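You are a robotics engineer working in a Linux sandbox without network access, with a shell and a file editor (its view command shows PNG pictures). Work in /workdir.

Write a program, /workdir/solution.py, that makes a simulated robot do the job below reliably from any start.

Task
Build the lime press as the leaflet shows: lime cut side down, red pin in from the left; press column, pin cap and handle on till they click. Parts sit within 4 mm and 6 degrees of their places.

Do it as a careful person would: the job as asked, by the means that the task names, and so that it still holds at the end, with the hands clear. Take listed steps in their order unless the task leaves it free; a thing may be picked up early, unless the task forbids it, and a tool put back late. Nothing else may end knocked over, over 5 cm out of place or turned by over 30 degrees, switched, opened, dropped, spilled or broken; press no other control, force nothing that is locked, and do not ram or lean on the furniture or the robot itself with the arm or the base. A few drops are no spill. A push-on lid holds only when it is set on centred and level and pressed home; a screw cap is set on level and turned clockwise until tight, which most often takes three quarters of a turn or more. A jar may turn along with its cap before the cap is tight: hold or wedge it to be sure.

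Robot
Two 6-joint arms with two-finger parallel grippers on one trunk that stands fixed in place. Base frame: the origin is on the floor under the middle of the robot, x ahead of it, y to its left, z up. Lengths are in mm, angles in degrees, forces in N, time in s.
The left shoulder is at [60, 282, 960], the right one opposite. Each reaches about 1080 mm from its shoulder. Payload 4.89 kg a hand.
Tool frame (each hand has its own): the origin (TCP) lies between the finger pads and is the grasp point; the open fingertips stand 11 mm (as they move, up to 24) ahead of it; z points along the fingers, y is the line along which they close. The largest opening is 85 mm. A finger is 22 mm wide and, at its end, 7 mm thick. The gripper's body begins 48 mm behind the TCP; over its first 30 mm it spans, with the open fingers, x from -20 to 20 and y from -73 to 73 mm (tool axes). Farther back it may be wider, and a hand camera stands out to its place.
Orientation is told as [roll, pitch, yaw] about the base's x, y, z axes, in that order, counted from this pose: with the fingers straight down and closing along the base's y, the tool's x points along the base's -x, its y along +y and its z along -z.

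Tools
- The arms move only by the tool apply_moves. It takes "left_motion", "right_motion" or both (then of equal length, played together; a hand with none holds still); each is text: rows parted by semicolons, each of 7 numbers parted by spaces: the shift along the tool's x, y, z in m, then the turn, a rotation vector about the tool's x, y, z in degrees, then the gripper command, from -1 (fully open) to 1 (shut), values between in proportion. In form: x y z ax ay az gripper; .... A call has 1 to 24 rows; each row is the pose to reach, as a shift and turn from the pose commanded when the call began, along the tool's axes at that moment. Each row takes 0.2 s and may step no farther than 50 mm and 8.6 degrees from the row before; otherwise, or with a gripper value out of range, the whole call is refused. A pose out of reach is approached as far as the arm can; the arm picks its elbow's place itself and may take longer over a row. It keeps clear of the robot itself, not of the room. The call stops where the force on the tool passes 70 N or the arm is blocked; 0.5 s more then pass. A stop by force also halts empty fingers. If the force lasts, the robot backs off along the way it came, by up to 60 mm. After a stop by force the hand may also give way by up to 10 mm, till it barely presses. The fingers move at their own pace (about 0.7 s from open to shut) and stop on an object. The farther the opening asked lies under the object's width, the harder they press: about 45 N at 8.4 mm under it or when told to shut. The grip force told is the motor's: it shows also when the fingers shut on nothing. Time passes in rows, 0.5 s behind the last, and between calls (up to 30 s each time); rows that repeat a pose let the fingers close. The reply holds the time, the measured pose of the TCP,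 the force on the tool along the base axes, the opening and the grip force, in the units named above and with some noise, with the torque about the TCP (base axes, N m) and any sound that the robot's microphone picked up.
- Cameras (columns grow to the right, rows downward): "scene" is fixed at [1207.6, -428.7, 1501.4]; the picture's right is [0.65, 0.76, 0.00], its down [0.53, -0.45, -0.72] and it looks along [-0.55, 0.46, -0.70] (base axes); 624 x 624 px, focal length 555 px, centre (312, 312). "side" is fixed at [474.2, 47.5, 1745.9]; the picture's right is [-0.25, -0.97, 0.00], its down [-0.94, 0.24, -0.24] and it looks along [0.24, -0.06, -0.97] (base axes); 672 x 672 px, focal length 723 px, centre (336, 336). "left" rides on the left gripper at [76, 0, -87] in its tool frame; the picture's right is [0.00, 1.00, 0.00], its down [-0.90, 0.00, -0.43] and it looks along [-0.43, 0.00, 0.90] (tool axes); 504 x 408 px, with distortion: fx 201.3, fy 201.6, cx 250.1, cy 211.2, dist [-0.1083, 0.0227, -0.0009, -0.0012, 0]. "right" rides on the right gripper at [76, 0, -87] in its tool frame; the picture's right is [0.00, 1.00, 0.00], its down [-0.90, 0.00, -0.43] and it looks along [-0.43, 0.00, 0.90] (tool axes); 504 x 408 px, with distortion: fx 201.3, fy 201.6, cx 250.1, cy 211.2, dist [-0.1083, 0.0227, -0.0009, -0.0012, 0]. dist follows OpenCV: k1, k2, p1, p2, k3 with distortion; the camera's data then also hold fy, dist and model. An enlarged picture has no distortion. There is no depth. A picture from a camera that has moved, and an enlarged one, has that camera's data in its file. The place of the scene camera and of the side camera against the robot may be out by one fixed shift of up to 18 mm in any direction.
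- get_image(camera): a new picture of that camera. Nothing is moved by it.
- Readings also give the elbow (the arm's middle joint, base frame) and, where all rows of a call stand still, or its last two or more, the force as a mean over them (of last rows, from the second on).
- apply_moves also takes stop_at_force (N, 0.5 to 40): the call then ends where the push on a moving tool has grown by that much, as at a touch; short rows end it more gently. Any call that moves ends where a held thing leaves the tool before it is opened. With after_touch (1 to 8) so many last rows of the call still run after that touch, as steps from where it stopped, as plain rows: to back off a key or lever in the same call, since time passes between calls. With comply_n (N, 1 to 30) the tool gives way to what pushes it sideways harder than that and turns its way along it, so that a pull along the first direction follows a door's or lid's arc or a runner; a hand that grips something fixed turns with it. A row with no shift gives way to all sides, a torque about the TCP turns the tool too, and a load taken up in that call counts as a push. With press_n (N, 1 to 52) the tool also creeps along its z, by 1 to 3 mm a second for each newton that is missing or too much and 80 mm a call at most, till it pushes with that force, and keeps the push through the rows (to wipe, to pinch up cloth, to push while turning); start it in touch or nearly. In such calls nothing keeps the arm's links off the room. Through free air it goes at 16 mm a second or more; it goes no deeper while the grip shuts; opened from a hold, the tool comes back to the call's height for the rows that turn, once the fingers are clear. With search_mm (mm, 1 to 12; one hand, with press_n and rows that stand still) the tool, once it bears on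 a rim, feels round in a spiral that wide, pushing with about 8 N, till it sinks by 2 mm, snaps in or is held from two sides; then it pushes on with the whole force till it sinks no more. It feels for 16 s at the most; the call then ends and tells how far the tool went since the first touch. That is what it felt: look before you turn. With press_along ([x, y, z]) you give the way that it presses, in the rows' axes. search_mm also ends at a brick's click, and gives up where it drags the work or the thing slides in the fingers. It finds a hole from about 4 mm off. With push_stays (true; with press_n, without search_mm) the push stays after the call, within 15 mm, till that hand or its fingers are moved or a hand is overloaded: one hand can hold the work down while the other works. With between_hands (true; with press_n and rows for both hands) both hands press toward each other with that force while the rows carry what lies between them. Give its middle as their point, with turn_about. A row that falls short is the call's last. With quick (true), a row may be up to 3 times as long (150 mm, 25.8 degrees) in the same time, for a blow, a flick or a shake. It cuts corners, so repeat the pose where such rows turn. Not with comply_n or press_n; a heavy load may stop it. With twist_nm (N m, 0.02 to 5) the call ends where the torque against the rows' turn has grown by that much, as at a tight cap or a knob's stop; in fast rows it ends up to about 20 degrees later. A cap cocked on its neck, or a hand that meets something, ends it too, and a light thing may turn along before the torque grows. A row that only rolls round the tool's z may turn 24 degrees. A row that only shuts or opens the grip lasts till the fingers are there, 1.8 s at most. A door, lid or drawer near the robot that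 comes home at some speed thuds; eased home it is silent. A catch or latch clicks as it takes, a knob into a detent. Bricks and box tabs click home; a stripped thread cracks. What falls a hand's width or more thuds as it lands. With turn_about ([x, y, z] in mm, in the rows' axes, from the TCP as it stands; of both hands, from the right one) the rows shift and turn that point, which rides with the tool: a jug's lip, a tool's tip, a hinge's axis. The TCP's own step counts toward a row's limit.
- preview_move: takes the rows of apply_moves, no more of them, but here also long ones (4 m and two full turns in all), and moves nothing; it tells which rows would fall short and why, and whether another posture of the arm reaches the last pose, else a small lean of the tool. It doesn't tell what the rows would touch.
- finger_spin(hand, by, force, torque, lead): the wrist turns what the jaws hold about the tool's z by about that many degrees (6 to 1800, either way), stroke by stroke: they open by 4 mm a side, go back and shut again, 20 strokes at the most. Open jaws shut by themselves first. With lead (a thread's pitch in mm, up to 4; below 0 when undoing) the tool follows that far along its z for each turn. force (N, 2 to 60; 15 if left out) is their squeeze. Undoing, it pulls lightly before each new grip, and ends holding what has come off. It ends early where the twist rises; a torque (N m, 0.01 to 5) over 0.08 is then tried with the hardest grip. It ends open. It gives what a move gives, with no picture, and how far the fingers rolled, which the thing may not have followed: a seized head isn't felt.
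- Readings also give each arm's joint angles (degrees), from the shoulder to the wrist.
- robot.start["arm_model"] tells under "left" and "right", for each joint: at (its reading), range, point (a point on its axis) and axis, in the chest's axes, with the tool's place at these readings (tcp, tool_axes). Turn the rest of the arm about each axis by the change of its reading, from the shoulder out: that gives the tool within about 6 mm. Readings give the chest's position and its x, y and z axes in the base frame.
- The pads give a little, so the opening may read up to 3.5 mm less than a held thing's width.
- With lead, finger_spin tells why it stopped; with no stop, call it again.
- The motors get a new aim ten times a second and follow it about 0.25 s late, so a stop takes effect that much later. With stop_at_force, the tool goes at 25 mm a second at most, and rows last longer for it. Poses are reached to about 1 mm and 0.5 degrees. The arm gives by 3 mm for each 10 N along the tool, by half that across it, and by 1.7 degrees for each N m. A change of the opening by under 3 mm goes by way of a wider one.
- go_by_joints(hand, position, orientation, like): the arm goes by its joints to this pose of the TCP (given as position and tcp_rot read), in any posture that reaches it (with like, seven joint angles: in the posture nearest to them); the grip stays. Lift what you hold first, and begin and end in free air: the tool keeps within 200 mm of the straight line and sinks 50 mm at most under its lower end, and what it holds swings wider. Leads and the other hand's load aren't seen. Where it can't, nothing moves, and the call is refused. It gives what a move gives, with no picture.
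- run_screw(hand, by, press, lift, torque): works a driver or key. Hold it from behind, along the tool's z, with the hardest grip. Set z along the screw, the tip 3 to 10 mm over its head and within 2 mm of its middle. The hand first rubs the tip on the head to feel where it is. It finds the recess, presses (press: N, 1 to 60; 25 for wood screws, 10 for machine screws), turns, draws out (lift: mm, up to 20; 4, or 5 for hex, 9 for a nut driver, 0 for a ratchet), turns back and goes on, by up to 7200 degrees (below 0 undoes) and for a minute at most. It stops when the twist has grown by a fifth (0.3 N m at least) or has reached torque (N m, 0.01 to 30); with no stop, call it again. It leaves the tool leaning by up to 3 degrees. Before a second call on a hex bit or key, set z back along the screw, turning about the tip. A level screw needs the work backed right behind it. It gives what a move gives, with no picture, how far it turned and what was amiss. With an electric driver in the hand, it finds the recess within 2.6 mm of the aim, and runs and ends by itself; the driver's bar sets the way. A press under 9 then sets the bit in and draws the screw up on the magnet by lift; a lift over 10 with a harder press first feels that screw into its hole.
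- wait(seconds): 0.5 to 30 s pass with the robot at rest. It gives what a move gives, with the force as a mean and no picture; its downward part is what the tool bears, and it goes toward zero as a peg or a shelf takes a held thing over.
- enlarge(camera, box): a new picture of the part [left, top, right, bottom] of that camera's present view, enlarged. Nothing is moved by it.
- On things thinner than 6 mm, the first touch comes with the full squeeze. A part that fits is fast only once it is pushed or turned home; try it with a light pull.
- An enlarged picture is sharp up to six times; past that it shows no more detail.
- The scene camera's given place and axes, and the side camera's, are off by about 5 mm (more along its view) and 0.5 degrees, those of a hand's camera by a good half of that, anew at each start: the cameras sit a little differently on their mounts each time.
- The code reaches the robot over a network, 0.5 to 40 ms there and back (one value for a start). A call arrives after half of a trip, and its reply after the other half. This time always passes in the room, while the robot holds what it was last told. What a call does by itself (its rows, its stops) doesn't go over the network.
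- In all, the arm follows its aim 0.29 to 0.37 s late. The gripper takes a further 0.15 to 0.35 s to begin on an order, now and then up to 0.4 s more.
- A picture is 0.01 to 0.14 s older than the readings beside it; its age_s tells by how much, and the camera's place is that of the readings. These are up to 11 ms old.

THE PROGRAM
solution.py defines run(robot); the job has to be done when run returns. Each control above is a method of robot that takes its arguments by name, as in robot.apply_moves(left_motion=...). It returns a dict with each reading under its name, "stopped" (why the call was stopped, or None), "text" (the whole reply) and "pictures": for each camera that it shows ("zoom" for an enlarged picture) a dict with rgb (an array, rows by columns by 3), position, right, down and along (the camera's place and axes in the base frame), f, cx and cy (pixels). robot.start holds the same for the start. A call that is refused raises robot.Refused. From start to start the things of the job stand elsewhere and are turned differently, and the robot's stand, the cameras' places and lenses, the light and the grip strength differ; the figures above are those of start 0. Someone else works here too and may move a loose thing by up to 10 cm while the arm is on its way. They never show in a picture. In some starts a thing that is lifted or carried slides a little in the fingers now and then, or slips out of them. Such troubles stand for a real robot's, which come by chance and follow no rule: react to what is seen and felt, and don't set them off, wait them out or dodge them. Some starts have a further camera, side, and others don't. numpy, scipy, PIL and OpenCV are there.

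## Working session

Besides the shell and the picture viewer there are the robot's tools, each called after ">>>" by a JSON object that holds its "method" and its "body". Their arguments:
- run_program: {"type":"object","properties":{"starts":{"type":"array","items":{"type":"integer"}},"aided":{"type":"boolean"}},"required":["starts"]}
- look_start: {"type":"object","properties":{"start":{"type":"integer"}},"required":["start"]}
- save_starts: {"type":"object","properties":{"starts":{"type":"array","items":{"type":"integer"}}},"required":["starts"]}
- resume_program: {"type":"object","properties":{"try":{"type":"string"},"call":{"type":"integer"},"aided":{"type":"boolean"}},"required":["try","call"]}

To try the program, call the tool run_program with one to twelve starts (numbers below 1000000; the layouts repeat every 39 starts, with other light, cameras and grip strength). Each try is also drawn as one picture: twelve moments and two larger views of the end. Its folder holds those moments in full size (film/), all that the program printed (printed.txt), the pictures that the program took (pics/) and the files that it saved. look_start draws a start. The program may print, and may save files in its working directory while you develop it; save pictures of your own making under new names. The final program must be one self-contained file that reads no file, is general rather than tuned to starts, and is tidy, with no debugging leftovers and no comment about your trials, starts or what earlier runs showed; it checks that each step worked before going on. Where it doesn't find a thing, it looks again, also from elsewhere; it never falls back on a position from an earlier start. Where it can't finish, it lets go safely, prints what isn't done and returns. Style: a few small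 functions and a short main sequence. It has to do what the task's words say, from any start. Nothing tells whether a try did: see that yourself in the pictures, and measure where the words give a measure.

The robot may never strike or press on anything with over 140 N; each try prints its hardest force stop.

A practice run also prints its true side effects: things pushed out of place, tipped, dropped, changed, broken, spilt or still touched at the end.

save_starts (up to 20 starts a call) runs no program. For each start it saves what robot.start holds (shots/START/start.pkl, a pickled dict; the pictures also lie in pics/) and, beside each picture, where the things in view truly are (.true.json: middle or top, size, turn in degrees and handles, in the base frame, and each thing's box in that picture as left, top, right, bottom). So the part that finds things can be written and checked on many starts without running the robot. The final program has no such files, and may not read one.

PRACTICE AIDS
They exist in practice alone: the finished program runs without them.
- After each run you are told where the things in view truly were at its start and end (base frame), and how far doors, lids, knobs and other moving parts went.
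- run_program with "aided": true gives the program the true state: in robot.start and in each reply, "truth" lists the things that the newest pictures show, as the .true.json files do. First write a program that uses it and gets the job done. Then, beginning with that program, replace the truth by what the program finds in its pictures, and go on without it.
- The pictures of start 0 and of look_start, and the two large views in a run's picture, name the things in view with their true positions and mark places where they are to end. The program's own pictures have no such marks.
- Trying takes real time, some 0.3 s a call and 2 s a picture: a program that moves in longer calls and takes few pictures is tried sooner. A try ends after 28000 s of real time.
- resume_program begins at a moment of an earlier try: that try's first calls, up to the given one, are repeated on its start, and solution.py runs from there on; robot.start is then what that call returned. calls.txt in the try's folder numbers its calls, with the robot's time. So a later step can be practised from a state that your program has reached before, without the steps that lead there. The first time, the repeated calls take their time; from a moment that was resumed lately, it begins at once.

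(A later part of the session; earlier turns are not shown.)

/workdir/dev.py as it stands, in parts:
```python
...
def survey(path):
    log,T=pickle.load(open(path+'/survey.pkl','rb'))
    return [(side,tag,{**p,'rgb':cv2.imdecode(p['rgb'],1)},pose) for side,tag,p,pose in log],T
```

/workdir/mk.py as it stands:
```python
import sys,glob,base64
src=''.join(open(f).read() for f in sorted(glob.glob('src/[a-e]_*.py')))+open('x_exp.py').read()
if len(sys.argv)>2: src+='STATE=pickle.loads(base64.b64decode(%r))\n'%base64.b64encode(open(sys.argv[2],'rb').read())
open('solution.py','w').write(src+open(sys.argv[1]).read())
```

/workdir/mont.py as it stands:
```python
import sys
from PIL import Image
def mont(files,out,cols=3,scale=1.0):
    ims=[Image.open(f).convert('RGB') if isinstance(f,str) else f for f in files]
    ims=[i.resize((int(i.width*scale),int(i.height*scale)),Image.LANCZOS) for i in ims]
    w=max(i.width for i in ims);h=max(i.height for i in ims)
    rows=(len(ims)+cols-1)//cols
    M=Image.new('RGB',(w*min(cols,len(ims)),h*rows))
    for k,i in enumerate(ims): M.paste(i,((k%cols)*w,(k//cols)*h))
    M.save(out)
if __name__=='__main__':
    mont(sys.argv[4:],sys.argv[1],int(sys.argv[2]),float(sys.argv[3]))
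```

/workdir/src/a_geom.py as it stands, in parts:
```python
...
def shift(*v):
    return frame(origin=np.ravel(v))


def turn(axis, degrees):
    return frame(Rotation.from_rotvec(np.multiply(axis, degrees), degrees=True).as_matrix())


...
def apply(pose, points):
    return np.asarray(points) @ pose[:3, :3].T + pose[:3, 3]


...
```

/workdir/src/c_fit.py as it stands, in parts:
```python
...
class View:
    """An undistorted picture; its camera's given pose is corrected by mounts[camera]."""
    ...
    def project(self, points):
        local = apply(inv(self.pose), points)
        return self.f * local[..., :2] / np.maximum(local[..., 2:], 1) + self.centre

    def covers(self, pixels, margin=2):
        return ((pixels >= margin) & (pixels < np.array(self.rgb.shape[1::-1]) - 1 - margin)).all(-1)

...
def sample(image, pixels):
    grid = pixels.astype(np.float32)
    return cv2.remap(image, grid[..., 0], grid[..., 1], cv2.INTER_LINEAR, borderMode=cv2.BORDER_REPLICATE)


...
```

View /workdir/v/m.png

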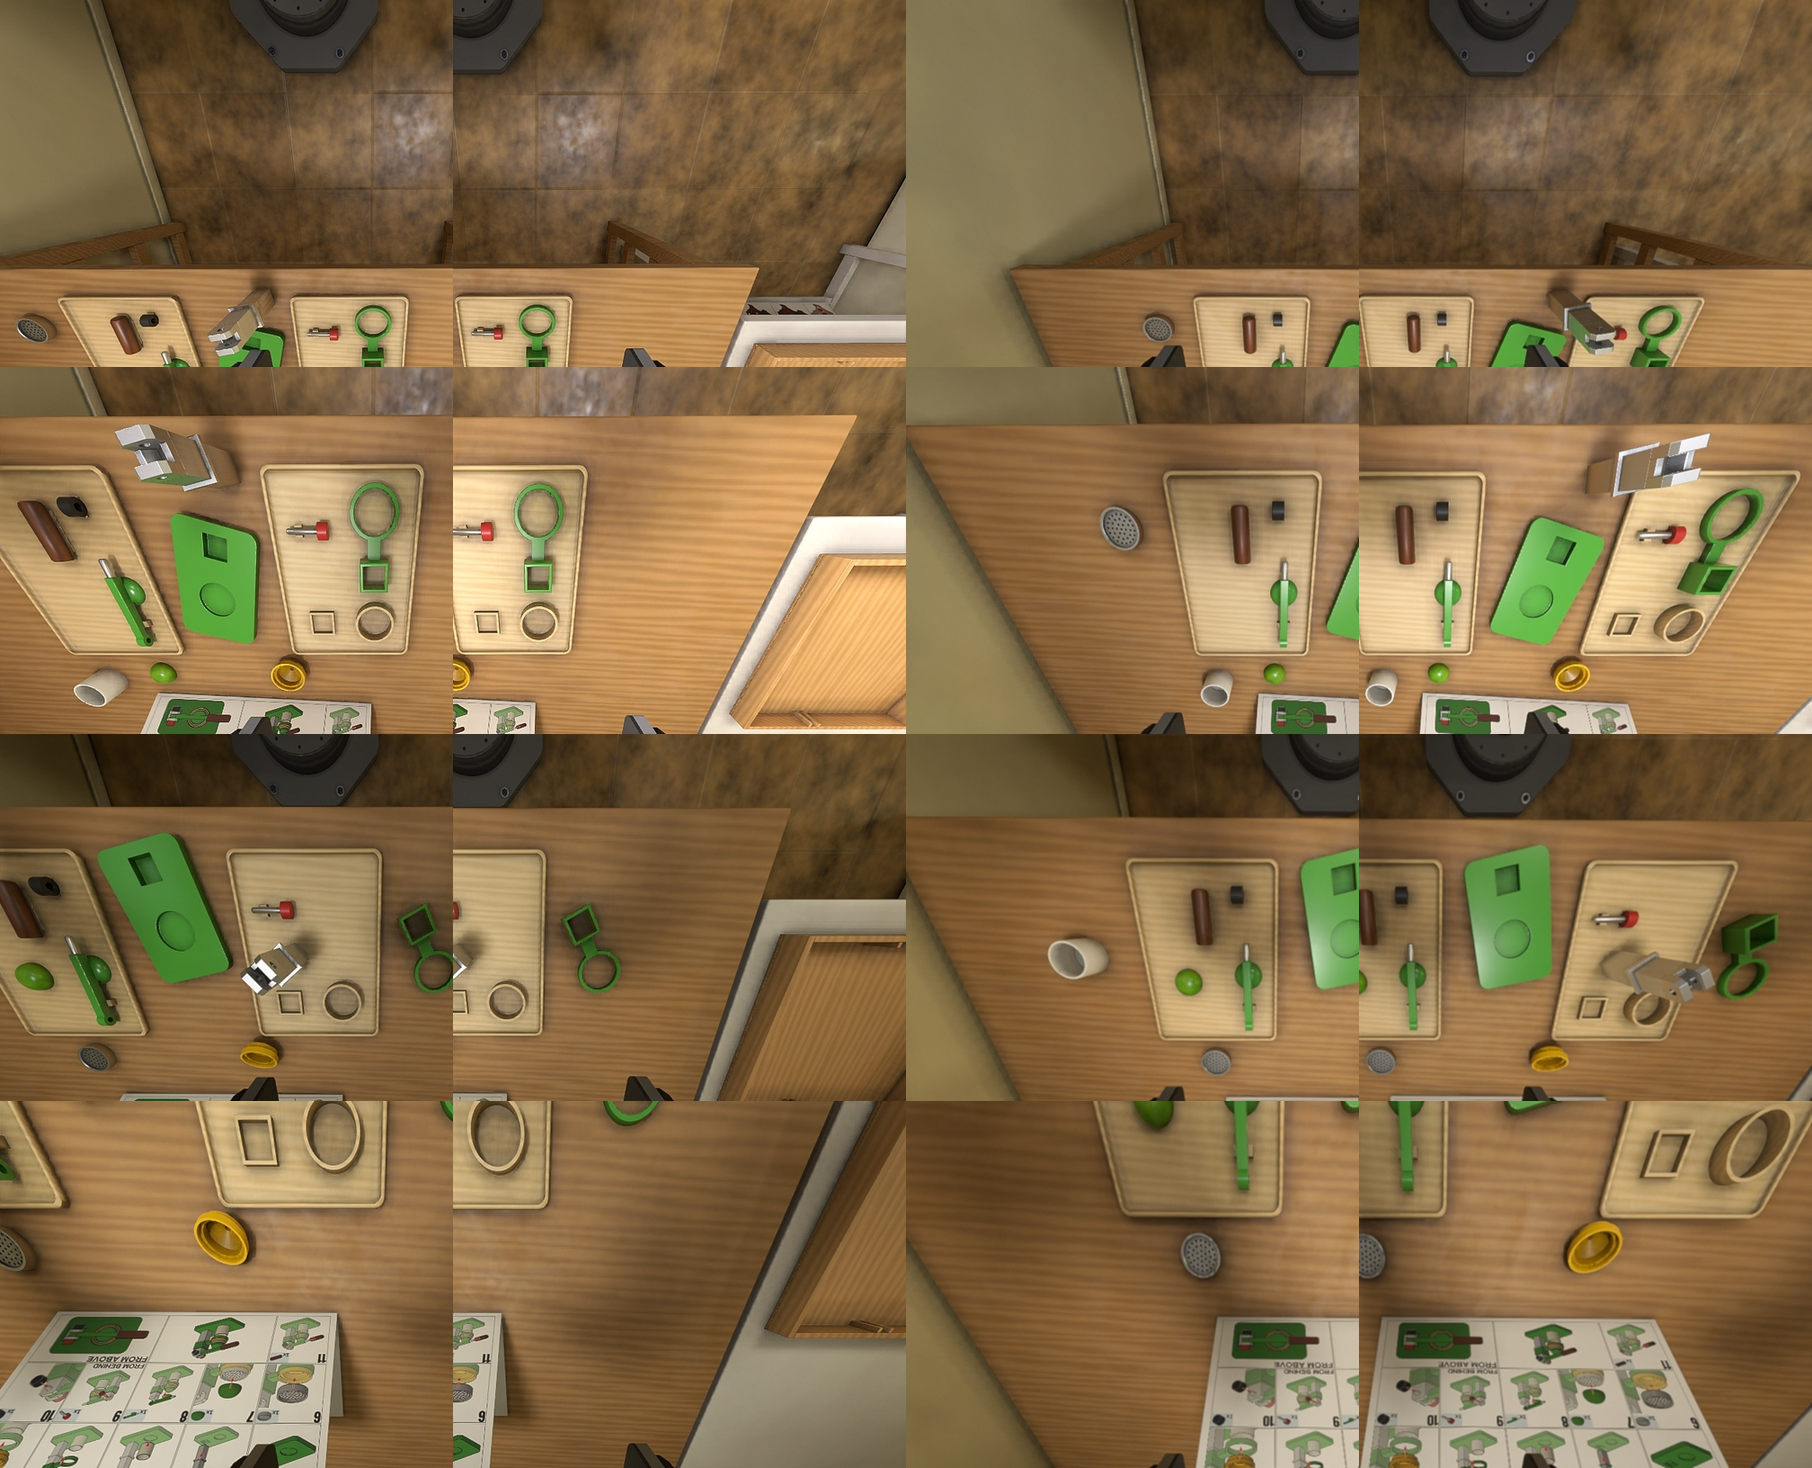

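```bash
cd /workdir && (echo "CALIB=False"; cat e7.py) > e8.py; python3 mk.py e8.py
```

```text
(no output)
```

>>> {"method": "run_program", "body": {"starts": [86,90,97,82,111,109,102,103,116,110], "aided": true}}

```text
start 86: the program ran to its end; ended at 10 s after 14 calls; force stops 0; side effects: none; picture: runs/027_start86/film.png
truly, at the start (base frame, mm): press base middle [849.0, -37.0, 749.0], turned -98.0 degrees; juice beaker middle [619.0, -380.0, 766.0], turned -52.0 degrees; ring bracket middle [714.0, 200.0, 762.0], turned -90.0 degrees; press funnel middle [918.0, 184.0, 757.0], turned -74.0 degrees; press strainer middle [920.0, -154.0, 748.0], turned 89.0 degrees; key lime half middle [715.0, -289.0, 756.0], turned 40.0 degrees; press lever middle [801.0, -175.0, 759.0], turned -90.0 degrees; pivot pin middle [702.0, 111.0, 756.0], turned 90.0 degrees; press column middle [668.0, -58.0, 812.0], turned 56.0 degrees; pin cap middle [674.0, -185.0, 756.0], turned 90.0 degrees; lever handle middle [702.0, -235.0, 757.0], turned -90.0 degrees; right press parts tray middle [762.0, -230.0, 748.0], turned -90.0 degrees; left press parts tray middle [762.0, 160.0, 754.0], turned -90.0 degrees
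truly, at the end (base frame, mm): press base middle [849.0, -37.0, 749.0], turned -98.0 degrees; juice beaker middle [619.0, -380.0, 766.0], turned -52.0 degrees; ring bracket middle [714.0, 200.0, 762.0], turned -90.0 degrees; press funnel middle [918.0, 184.0, 757.0], turned -74.0 degrees; press strainer middle [920.0, -154.0, 748.0], turned 89.0 degrees; key lime half middle [715.0, -289.0, 756.0], turned 40.0 degrees; press lever middle [801.0, -175.0, 759.0], turned -90.0 degrees; pivot pin middle [702.0, 111.0, 756.0], turned 90.0 degrees; press column middle [668.0, -58.0, 812.0], turned 56.0 degrees; pin cap middle [674.0, -185.0, 756.0], turned 90.0 degrees; lever handle middle [702.0, -235.0, 757.0], turned -90.0 degrees; right press parts tray middle [762.0, -230.0, 748.0], turned -90.0 degrees; left press parts tray middle [762.0, 160.0, 754.0], turned -90.0 degrees; lime press leaflet middle [1084.0, 17.0, 873.0], turned -97.0 degrees

start 90: the program ran to its end; ended at 9 s after 13 calls; force stops 0; side effects: none; picture: runs/027_start90/film.png
truly, at the start (base frame, mm): press base middle [889.0, -24.0, 749.0], turned -86.0 degrees; juice beaker middle [1041.0, -324.0, 766.0], turned 71.0 degrees; ring bracket middle [814.0, 200.0, 762.0], turned -90.0 degrees; press funnel middle [1024.0, 96.0, 757.0], turned -27.0 degrees; press strainer middle [941.0, -277.0, 753.0], turned 52.0 degrees; key lime half middle [845.0, -353.0, 751.0], turned 92.0 degrees; press lever middle [901.0, -175.0, 759.0], turned -90.0 degrees; pivot pin middle [802.0, 111.0, 756.0], turned 90.0 degrees; press column middle [903.0, 330.0, 812.0], turned 42.0 degrees; pin cap middle [774.0, -185.0, 756.0], turned 97.0 degrees; lever handle middle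 [802.0, -235.0, 757.0], turned -90.0 degrees; left press parts tray middle [862.0, 160.0, 754.0], turned -90.0 degrees; right press parts tray middle [862.0, -230.0, 748.0], turned -90.0 degrees
truly, at the end (base frame, mm): press base middle [889.0, -24.0, 749.0], turned -86.0 degrees; juice beaker middle [1041.0, -324.0, 766.0], turned 71.0 degrees; ring bracket middle [814.0, 200.0, 762.0], turned -90.0 degrees; press funnel middle [1024.0, 96.0, 757.0], turned -27.0 degrees; press strainer middle [941.0, -277.0, 753.0], turned 52.0 degrees; key lime half middle [845.0, -353.0, 751.0], turned 92.0 degrees; press lever middle [901.0, -175.0, 759.0], turned -90.0 degrees; pivot pin middle [802.0, 111.0, 756.0], turned 90.0 degrees; press column middle [903.0, 330.0, 812.0], turned 42.0 degrees; pin cap middle [774.0, -185.0, 756.0], turned 97.0 degrees; lever handle middle [802.0, -235.0, 757.0], turned -90.0 degrees; left press parts tray middle [862.0, 160.0, 754.0], turned -90.0 degrees; right press parts tray middle [862.0, -230.0, 748.0], turned -90.0 degrees; lime press leaflet middle [1202.0, -70.0, 873.0], turned -85.0 degrees

start 97: the program ran to its end; ended at 9 s after 14 calls; force stops 0; side effects: none; picture: runs/027_start97/film.png
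truly, at the start (base frame, mm): press base middle [851.0, 14.0, 749.0], turned 73.0 degrees; juice beaker middle [922.0, -243.0, 771.0], turned 88.0 degrees; ring bracket middle [814.0, 250.0, 762.0], turned -90.0 degrees; press funnel middle [1023.0, 283.0, 757.0], turned -153.0 degrees; press strainer middle [834.0, -376.0, 748.0], turned -127.0 degrees; key lime half middle [1014.0, -294.0, 751.0], turned 110.0 degrees; press lever middle [901.0, -125.0, 759.0], turned -90.0 degrees; pivot pin middle [802.0, 161.0, 756.0], turned 90.0 degrees; press column middle [787.0, 347.0, 812.0], turned 35.0 degrees; pin cap middle [774.0, -135.0, 756.0], turned 96.0 degrees; lever handle middle [802.0, -185.0, 757.0], turned -90.0 degrees; left press parts tray middle [862.0, 210.0, 754.0], turned -90.0 degrees
truly, at the end (base frame, mm): press base middle [851.0, 14.0, 749.0], turned 73.0 degrees; juice beaker middle [922.0, -243.0, 771.0], turned 88.0 degrees; ring bracket middle [814.0, 250.0, 762.0], turned -90.0 degrees; press funnel middle [1023.0, 283.0, 757.0], turned -153.0 degrees; press strainer middle [834.0, -376.0, 748.0], turned -127.0 degrees; key lime half middle [1014.0, -294.0, 751.0], turned 110.0 degrees; press lever middle [901.0, -125.0, 759.0], turned -90.0 degrees; pivot pin middle [802.0, 161.0, 756.0], turned 90.0 degrees; press column middle [787.0, 347.0, 812.0], turned 35.0 degrees; pin cap middle [774.0, -135.0, 756.0], turned 96.0 degrees; lever handle middle [802.0, -185.0, 757.0], turned -90.0 degrees; left press parts tray middle [862.0, 210.0, 754.0], turned -90.0 degrees; right press parts tray middle [862.0, -180.0, 748.0], turned -90.0 degrees; lime press leaflet middle [1145.0, -30.0, 873.0], turned -85.0 degrees

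start 82: the program ran to its end; ended at 6 s after 12 calls; force stops 0; side effects: none; picture: runs/027_start82/film.png
truly, at the start (base frame, mm): press base middle [893.0, -33.0, 749.0], turned -93.0 degrees; juice beaker middle [944.0, -275.0, 771.0], turned -90.0 degrees; ring bracket middle [814.0, 200.0, 762.0], turned -90.0 degrees; press funnel middle [903.0, 86.0, 762.0], turned 74.0 degrees; press strainer middle [839.0, -294.0, 753.0], turned 0.0 degrees; key lime half middle [718.0, -374.0, 751.0], turned 65.0 degrees; press lever middle [901.0, -175.0, 759.0], turned -90.0 degrees; pivot pin middle [802.0, 111.0, 756.0], turned 90.0 degrees; press column middle [1054.0, 217.0, 812.0], turned 58.0 degrees; pin cap middle [774.0, -185.0, 756.0], turned 95.0 degrees; lever handle middle [802.0, -235.0, 757.0], turned -90.0 degrees; left press parts tray middle [862.0, 160.0, 754.0], turned -90.0 degrees; right press parts tray middle [862.0, -230.0, 748.0], turned -90.0 degrees
truly, at the end (base frame, mm): press base middle [893.0, -33.0, 749.0], turned -93.0 degrees; juice beaker middle [944.0, -275.0, 771.0], turned -90.0 degrees; ring bracket middle [814.0, 200.0, 762.0], turned -90.0 degrees; press funnel middle [903.0, 86.0, 762.0], turned 74.0 degrees; press strainer middle [839.0, -294.0, 753.0], turned 0.0 degrees; key lime half middle [718.0, -374.0, 751.0], turned 65.0 degrees; press lever middle [901.0, -175.0, 759.0], turned -90.0 degrees; pivot pin middle [802.0, 111.0, 756.0], turned 90.0 degrees; press column middle [1054.0, 217.0, 812.0], turned 58.0 degrees; pin cap middle [774.0, -185.0, 756.0], turned 95.0 degrees; lever handle middle [802.0, -235.0, 757.0], turned -90.0 degrees; left press parts tray middle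 [862.0, 160.0, 754.0], turned -90.0 degrees; right press parts tray middle [862.0, -230.0, 748.0], turned -90.0 degrees; lime press leaflet middle [1145.0, -82.0, 873.0], turned -89.0 degrees

start 111: the program ran to its end; ended at 7 s after 12 calls; force stops 0; side effects: none; picture: runs/027_start111/film.png
truly, at the start (base frame, mm): press base middle [851.0, -85.0, 749.0], turned -101.0 degrees; juice beaker middle [1028.0, -149.0, 766.0], turned -93.0 degrees; ring bracket middle [814.0, 150.0, 762.0], turned -90.0 degrees; press funnel middle [1022.0, 147.0, 757.0], turned 134.0 degrees; press strainer middle [740.0, -446.0, 748.0], turned -87.0 degrees; key lime half middle [882.0, -339.0, 756.0], turned 91.0 degrees; press lever middle [901.0, -225.0, 759.0], turned -90.0 degrees; pivot pin middle [802.0, 61.0, 756.0], turned 90.0 degrees; press column middle [873.0, 60.0, 817.0], turned 67.0 degrees; pin cap middle [774.0, -235.0, 756.0], turned 93.0 degrees; lever handle middle [802.0, -285.0, 757.0], turned -90.0 degrees; left press parts tray middle [862.0, 110.0, 754.0], turned -90.0 degrees; right press parts tray middle [862.0, -280.0, 748.0], turned -90.0 degrees
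truly, at the end (base frame, mm): press base middle [851.0, -85.0, 749.0], turned -101.0 degrees; juice beaker middle [1028.0, -149.0, 766.0], turned -93.0 degrees; ring bracket middle [814.0, 150.0, 762.0], turned -90.0 degrees; press funnel middle [1022.0, 147.0, 757.0], turned 134.0 degrees; press strainer middle [740.0, -446.0, 748.0], turned -87.0 degrees; key lime half middle [882.0, -339.0, 756.0], turned 91.0 degrees; press lever middle [901.0, -225.0, 759.0], turned -90.0 degrees; pivot pin middle [802.0, 61.0, 756.0], turned 90.0 degrees; press column middle [873.0, 60.0, 817.0], turned 67.0 degrees; pin cap middle [774.0, -235.0, 756.0], turned 93.0 degrees; lever handle middle [802.0, -285.0, 757.0], turned -90.0 degrees; left press parts tray middle [862.0, 110.0, 754.0], turned -90.0 degrees; right press parts tray middle [862.0, -280.0, 748.0], turned -90.0 degrees; lime press leaflet middle [1197.0, -150.0, 873.0], turned -82.0 degrees

start 109: the program ran to its end; ended at 10 s after 14 calls; force stops 0; side effects: none; picture: runs/027_start109/film.png
truly, at the start (base frame, mm): press base middle [805.0, -80.0, 749.0], turned 89.0 degrees; juice beaker middle [998.0, -365.0, 766.0], turned 0.0 degrees; ring bracket middle [764.0, 150.0, 762.0], turned -90.0 degrees; press funnel middle [974.0, 142.0, 757.0], turned 90.0 degrees; press strainer middle [866.0, -454.0, 748.0], turned 124.0 degrees; key lime half middle [776.0, -449.0, 751.0], turned -30.0 degrees; press lever middle [851.0, -225.0, 759.0], turned -90.0 degrees; pivot pin middle [752.0, 61.0, 756.0], turned 90.0 degrees; press column middle [809.0, 257.0, 812.0], turned 88.0 degrees; pin cap middle [724.0, -235.0, 756.0], turned 92.0 degrees; lever handle middle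 [752.0, -285.0, 757.0], turned -90.0 degrees; right press parts tray middle [812.0, -280.0, 748.0], turned -90.0 degrees; left press parts tray middle [812.0, 110.0, 754.0], turned -90.0 degrees
truly, at the end (base frame, mm): press base middle [805.0, -80.0, 749.0], turned 89.0 degrees; juice beaker middle [998.0, -365.0, 766.0], turned 0.0 degrees; ring bracket middle [764.0, 150.0, 762.0], turned -90.0 degrees; press funnel middle [974.0, 142.0, 757.0], turned 90.0 degrees; press strainer middle [866.0, -454.0, 748.0], turned 124.0 degrees; key lime half middle [776.0, -449.0, 751.0], turned -30.0 degrees; press lever middle [851.0, -225.0, 759.0], turned -90.0 degrees; pivot pin middle [752.0, 61.0, 756.0], turned 90.0 degrees; press column middle [809.0, 257.0, 812.0], turned 88.0 degrees; pin cap middle [724.0, -235.0, 756.0], turned 92.0 degrees; lever handle middle [752.0, -285.0, 757.0], turned -90.0 degrees; left press parts tray middle [812.0, 110.0, 754.0], turned -90.0 degrees; right press parts tray middle [812.0, -280.0, 748.0], turned -90.0 degrees; lime press leaflet middle [1156.0, -41.0, 873.0], turned -104.0 degrees

start 102: the program ran to its end; ended at 7 s after 12 calls; force stops 0; side effects: none; picture: runs/027_start102/film.png
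truly, at the start (base frame, mm): press base middle [733.0, -36.0, 749.0], turned -86.0 degrees; juice beaker middle [765.0, -382.0, 766.0], turned -133.0 degrees; ring bracket middle [664.0, 200.0, 762.0], turned -90.0 degrees; press funnel middle [865.0, 151.0, 757.0], turned -68.0 degrees; press strainer middle [722.0, -275.0, 753.0], turned -90.0 degrees; key lime half middle [570.0, -355.0, 751.0], turned -86.0 degrees; press lever middle [751.0, -175.0, 759.0], turned -90.0 degrees; pivot pin middle [652.0, 111.0, 756.0], turned 90.0 degrees; press column middle [717.0, 283.0, 812.0], turned -45.0 degrees; pin cap middle [624.0, -185.0, 756.0], turned 93.0 degrees; lever handle middle [652.0, -235.0, 757.0], turned -90.0 degrees; right press parts tray middle [712.0, -230.0, 748.0], turned -90.0 degrees; left press parts tray middle [712.0, 160.0, 754.0], turned -90.0 degrees
truly, at the end (base frame, mm): press base middle [733.0, -36.0, 749.0], turned -86.0 degrees; juice beaker middle [765.0, -382.0, 766.0], turned -133.0 degrees; ring bracket middle [664.0, 200.0, 762.0], turned -90.0 degrees; press funnel middle [865.0, 151.0, 757.0], turned -68.0 degrees; press strainer middle [722.0, -275.0, 753.0], turned -90.0 degrees; key lime half middle [570.0, -355.0, 751.0], turned -86.0 degrees; press lever middle [751.0, -175.0, 759.0], turned -90.0 degrees; pivot pin middle [652.0, 111.0, 756.0], turned 90.0 degrees; press column middle [717.0, 283.0, 812.0], turned -45.0 degrees; pin cap middle [624.0, -185.0, 756.0], turned 93.0 degrees; lever handle middle [652.0, -235.0, 757.0], turned -90.0 degrees; left press parts tray middle [712.0, 160.0, 754.0], turned -90.0 degrees; right press parts tray middle [712.0, -230.0, 748.0], turned -90.0 degrees; lime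 press leaflet middle [1065.0, -6.0, 873.0], turned -103.0 degrees

start 103: the program ran to its end; ended at 9 s after 14 calls; force stops 0; side effects: none; picture: runs/027_start103/film.png
truly, at the start (base frame, mm): press base middle [736.0, 25.0, 749.0], turned -86.0 degrees; juice beaker middle [573.0, -42.0, 766.0], turned 120.0 degrees; ring bracket middle [664.0, 250.0, 762.0], turned -90.0 degrees; press funnel middle [779.0, 351.0, 756.0], turned 0.0 degrees; press strainer middle [901.0, -207.0, 748.0], turned -178.0 degrees; key lime half middle [562.0, 34.0, 751.0], turned 89.0 degrees; press lever middle [751.0, -125.0, 759.0], turned -90.0 degrees; pivot pin middle [652.0, 161.0, 756.0], turned 90.0 degrees; press column middle [819.0, 179.0, 817.0], turned 5.0 degrees; pin cap middle [624.0, -135.0, 756.0], turned 92.0 degrees; lever handle middle [652.0, -185.0, 757.0], turned -90.0 degrees; left press parts tray middle [712.0, 210.0, 754.0], turned -90.0 degrees; right press parts tray middle [712.0, -180.0, 748.0], turned -90.0 degrees
truly, at the end (base frame, mm): press base middle [736.0, 25.0, 749.0], turned -86.0 degrees; juice beaker middle [573.0, -42.0, 766.0], turned 120.0 degrees; ring bracket middle [664.0, 250.0, 762.0], turned -90.0 degrees; press funnel middle [779.0, 351.0, 756.0], turned 0.0 degrees; press strainer middle [901.0, -207.0, 748.0], turned -178.0 degrees; key lime half middle [562.0, 34.0, 751.0], turned 89.0 degrees; press lever middle [751.0, -125.0, 759.0], turned -90.0 degrees; pivot pin middle [652.0, 161.0, 756.0], turned 90.0 degrees; press column middle [819.0, 179.0, 817.0], turned 5.0 degrees; pin cap middle [624.0, -135.0, 756.0], turned 92.0 degrees; lever handle middle [652.0, -185.0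, 757.0], turned -90.0 degrees; lime press leaflet middle [1029.0, 82.0, 873.0], turned -80.0 degrees; right press parts tray middle [712.0, -180.0, 748.0], turned -90.0 degrees; left press parts tray middle [712.0, 210.0, 754.0], turned -90.0 degrees

start 116: the program ran to its end; ended at 8 s after 13 calls; force stops 0; side effects: none; picture: runs/027_start116/film.png
truly, at the start (base frame, mm): press base middle [657.0, 21.0, 749.0], turned -95.0 degrees; juice beaker middle [668.0, -355.0, 766.0], turned -107.0 degrees; ring bracket middle [564.0, 250.0, 762.0], turned -90.0 degrees; press funnel middle [507.0, -16.0, 756.0], turned 114.0 degrees; press strainer middle [582.0, -332.0, 748.0], turned -105.0 degrees; key lime half middle [461.0, -136.0, 751.0], turned 76.0 degrees; press lever middle [651.0, -125.0, 759.0], turned -90.0 degrees; pivot pin middle [552.0, 161.0, 756.0], turned 90.0 degrees; press column middle [708.0, 338.0, 812.0], turned -83.0 degrees; pin cap middle [524.0, -135.0, 756.0], turned 92.0 degrees; lever handle middle [552.0, -185.0, 757.0], turned -90.0 degrees; right press parts tray middle [612.0, -180.0, 748.0], turned -90.0 degrees; left press parts tray middle [612.0, 210.0, 754.0], turned -90.0 degrees; lime press leaflet middle [947.0, -90.0, 873.0], turned -103.0 degrees
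truly, at the end (base frame, mm): press base middle [657.0, 21.0, 749.0], turned -95.0 degrees; juice beaker middle [668.0, -355.0, 766.0], turned -107.0 degrees; ring bracket middle [564.0, 250.0, 762.0], turned -90.0 degrees; press funnel middle [507.0, -16.0, 756.0], turned 114.0 degrees; press strainer middle [582.0, -332.0, 748.0], turned -105.0 degrees; key lime half middle [461.0, -136.0, 751.0], turned 76.0 degrees; press lever middle [651.0, -125.0, 759.0], turned -90.0 degrees; pivot pin middle [552.0, 161.0, 756.0], turned 90.0 degrees; press column middle [708.0, 338.0, 812.0], turned -83.0 degrees; pin cap middle [524.0, -135.0, 756.0], turned 92.0 degrees; lever handle middle [552.0, -185.0, 757.0], turned -90.0 degrees; lime press leaflet middle [947.0, -90.0, 873.0], turned -103.0 degrees; right press parts tray middle [612.0, -180.0, 748.0], turned -90.0 degrees; left press parts tray middle [612.0, 210.0, 754.0], turned -90.0 degrees

start 110: the program ran to its end; ended at 9 s after 14 calls; force stops 0; side effects: none; picture: runs/027_start110/film.png
truly, at the start (base frame, mm): press base middle [706.0, 10.0, 749.0], turned 93.0 degrees; juice beaker middle [490.0, -341.0, 766.0], turned -9.0 degrees; ring bracket middle [564.0, 250.0, 762.0], turned -90.0 degrees; press funnel middle [760.0, 268.0, 757.0], turned 68.0 degrees; press strainer middle [802.0, -286.0, 748.0], turned 63.0 degrees; key lime half middle [684.0, -349.0, 751.0], turned -62.0 degrees; press lever middle [651.0, -125.0, 759.0], turned -90.0 degrees; pivot pin middle [552.0, 161.0, 756.0], turned 90.0 degrees; press column middle [772.0, 131.0, 812.0], turned 63.0 degrees; pin cap middle [524.0, -135.0, 756.0], turned 92.0 degrees; lever handle middle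 [552.0, -185.0, 757.0], turned -90.0 degrees; left press parts tray middle [612.0, 210.0, 754.0], turned -90.0 degrees; right press parts tray middle [612.0, -180.0, 748.0], turned -90.0 degrees
truly, at the end (base frame, mm): press base middle [706.0, 10.0, 749.0], turned 93.0 degrees; juice beaker middle [490.0, -341.0, 766.0], turned -9.0 degrees; ring bracket middle [564.0, 250.0, 762.0], turned -90.0 degrees; press funnel middle [760.0, 268.0, 757.0], turned 68.0 degrees; press strainer middle [802.0, -286.0, 748.0], turned 63.0 degrees; key lime half middle [684.0, -349.0, 751.0], turned -62.0 degrees; press lever middle [651.0, -125.0, 759.0], turned -90.0 degrees; pivot pin middle [552.0, 161.0, 756.0], turned 90.0 degrees; press column middle [772.0, 131.0, 812.0], turned 63.0 degrees; pin cap middle [524.0, -135.0, 756.0], turned 92.0 degrees; lever handle middle [552.0, -185.0, 757.0], turned -90.0 degrees; lime press leaflet middle [936.0, 54.0, 873.0], turned -89.0 degrees; left press parts tray middle [612.0, 210.0, 754.0], turned -90.0 degrees; right press parts tray middle [612.0, -180.0, 748.0], turned -90.0 degrees
```

```bash
cd /workdir && cat >> dev.py <<'E'
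NAMES={'base':'press base','column':'press column','beaker':'juice beaker','bracket':'ring bracket','funnel':'press funnel','strainer':'press strainer','lime':'key lime half','lever':'press lever','pin':'pivot pin','cap':'pin cap','handle':'lever handle','left tray':'left press parts tray','right tray':'right press parts tray','leaflet':'lime press leaflet'}
def from_truth(T):
    P={}
    for n,k in NAMES.items():
        if k not in T: continue
        t=T[k]; c=np.array(t['centre'],float); foot=t['foot_top_z'][0]; R=turn(Z,t['yaw']+90)
        if n in('pin','cap','handle','lever'):
            if n in('pin','cap'): R=turn(Z,t['yaw']-90)
            P[n]=shift(c)@R@shift({'pin':(0,14,0),'cap':(0,8,0),'handle':(35,0,0),'lever':(57,0,4.5)}[n])
        elif n=='funnel': P[n]=shift(c[0],c[1],c[2]-16)
        else: P[n]=shift(c[0],c[1],745 if foot>743 else 740)@R@shift(43.5*(n=='bracket'),0,0)
    return P
SURVEYS=sorted(glob.glob('/workdir/runs/02[67]_start*'))
E
cat > t6.py <<'E'
from dev import *
spots={'base':[(-60,30,16),(20,-35,16),(65,40,16),(-60,-30,16)],'beaker':[(0,0,45),(8,0,40),(0,8,40)],'bracket':[(-30,0,11),(17,0,30)],'funnel':[(20,0,25),(0,20,25),(-20,0,25),(0,-20,25)],'strainer':[(0,0,11),(12,0,11),(0,12,11)],'lime':[(0,0,20),(8,0,18),(-8,0,18)],'lever':[(-40,0,4),(-75,13,-5)],'pin':[(0,7,8)],'cap':[(0,-8,8)],'handle':[(-35,0,8),(-20,0,8)],'column':[(0,11,144),(0,-11,144)],'left tray':[(-100,-70,5),(110,0,5),(-20,-20,5)],'right tray':[(-110,-70,5),(110,0,5)],'leaflet':[(-93,100,8),(-93,-100,8),(-93,0,8)]}
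S={k:[] for k in list(spots)+['wood','wall']}
for path in SURVEYS:
    log,T=survey(path); P=from_truth(T); V=[View(s,p,{'left':np.zeros(6),'right':np.zeros(6)}) for s,t,p,_ in log[:8]]
    def col(pts):
        out=[]
        for v in V:
            px=v.project(np.array(pts,float)); ok=v.covers(px,5)
            if ok.any(): out+=list(sample(v.tone,px[None])[0][ok])
        return np.array(out).reshape(-1,3)
    t=P['left tray'][:3,3]
    w=col([(t[0]+a,t[1]+b,740) for a in(-150,-80,0,80,160) for b in(230,280,330,-620,-680,-730)]); wl=np.median(np.log(w+4),0); print(path[-8:],np.exp(wl).round(),end=';')
    def f(c):
        l=np.log(c+4)-wl; return np.c_[l[:,1]-l[:,0],l[:,2]-l[:,0],l.mean(1)]
    S['wood']+=list(f(w)); S['wall']+=list(f(col([(t[0]+a,t[1]-195-b,740) for a in(0,100,200) for b in(620,660)])))
    for n in spots:
        if n in P: S[n]+=list(f(col(apply(P[n],spots[n]))))
print()
for n,a in S.items():
    a=np.array(a); print('%-10s'%n,len(a),'G/R',np.percentile(a[:,0],[3,15,50,85,97]),'B/R',np.percentile(a[:,1],[3,15,50,85,97]),'L',np.percentile(a[:,2],[3,15,50,85,97]))
E
python3 t6.py
```

```text
_start42 [189. 141.  86.];_start50 [172. 126.  79.];_start53 [164. 122.  71.];_start59 [160. 122.  72.];_start66 [155. 115.  74.];_start69 [129.  94.  55.];start102 [162. 123.  73.];start103 [128.  93.  54.];start109 [143. 103.  60.];start110 [129.  94.  57.];start111 [166. 125.  77.];start116 [116.  85.  52.];_start82 [155. 117.  77.];_start86 [158. 120.  73.];_start90 [158. 112.  69.];_start97 [137. 106.  63.];
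base       229 G/R [0.62 0.79 0.9  0.95 0.97] B/R [0.38 0.41 0.48 0.59 0.7 ] L [-0.22 -0.15 -0.04  0.13  0.35]
beaker     106 G/R [0.18 0.22 0.24 0.26 0.28] B/R [0.44 0.57 0.61 0.67 0.69] L [-0.69 -0.21 -0.04  0.14  0.47]
bracket    146 G/R [0.21 0.38 0.73 0.93 0.97] B/R [0.07 0.28 0.43 0.6  0.75] L [-1.06 -0.51 -0.28  0.09  0.4 ]
funnel     232 G/R [-0.14 -0.08 -0.02  0.02  0.11] B/R [-2.35 -1.96 -1.36 -0.77  0.19] L [-1.12 -0.87 -0.44 -0.12  0.2 ]
strainer   169 G/R [0.2  0.23 0.27 0.29 0.3 ] B/R [0.44 0.55 0.71 0.79 0.83] L [-0.46 -0.23  0.06  0.61  0.78]
lime       126 G/R [0.35 0.52 0.62 0.68 0.74] B/R [-0.54 -0.4  -0.18  0.27  0.45] L [-0.7  -0.43 -0.25  0.03  0.33]
lever      137 G/R [0.39 0.64 0.82 0.93 0.95] B/R [0.25 0.36 0.47 0.64 0.78] L [-0.45 -0.27 -0.08  0.22  0.58]
pin        72 G/R [-0.87 -0.81 -0.72 -0.38 -0.32] B/R [-0.56 -0.49 -0.36  0.03  0.11] L [-0.4  -0.32 -0.16  0.12  0.29]
cap        74 G/R [0.15 0.24 0.27 0.29 0.31] B/R [0.41 0.64 0.72 0.77 0.81] L [-1.01 -0.81 -0.44 -0.14 -0.01]
handle     150 G/R [-0.2  -0.16 -0.07  0.    0.03] B/R [-0.19 -0.05  0.19  0.33  0.39] L [-0.68 -0.49 -0.2   0.05  0.15]
column     60 G/R [0.15 0.23 0.26 0.31 0.33] B/R [0.51 0.61 0.68 0.79 0.84] L [0.06 0.24 0.41 0.65 0.97]
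left tray  218 G/R [0.11 0.13 0.15 0.17 0.19] B/R [0.24 0.29 0.34 0.38 0.42] L [0.16 0.38 0.48 0.58 0.68]
right tray 119 G/R [0.08 0.11 0.14 0.16 0.16] B/R [0.19 0.23 0.29 0.35 0.38] L [0.1  0.25 0.42 0.58 0.66]
leaflet    134 G/R [0.09 0.21 0.24 0.27 0.3 ] B/R [0.35 0.58 0.64 0.67 0.71] L [-0.05  0.28  0.46  0.6   0.71]
wood       893 G/R [-0.06 -0.03 -0.    0.02  0.05] B/R [-0.13 -0.07 -0.01  0.06  0.14] L [-0.36 -0.21  0.    0.12  0.2 ]
wall       125 G/R [0.1  0.14 0.16 0.18 0.18] B/R [0.16 0.21 0.24 0.28 0.3 ] L [-0.39 -0.25 -0.06  0.11  0.2 ]
```

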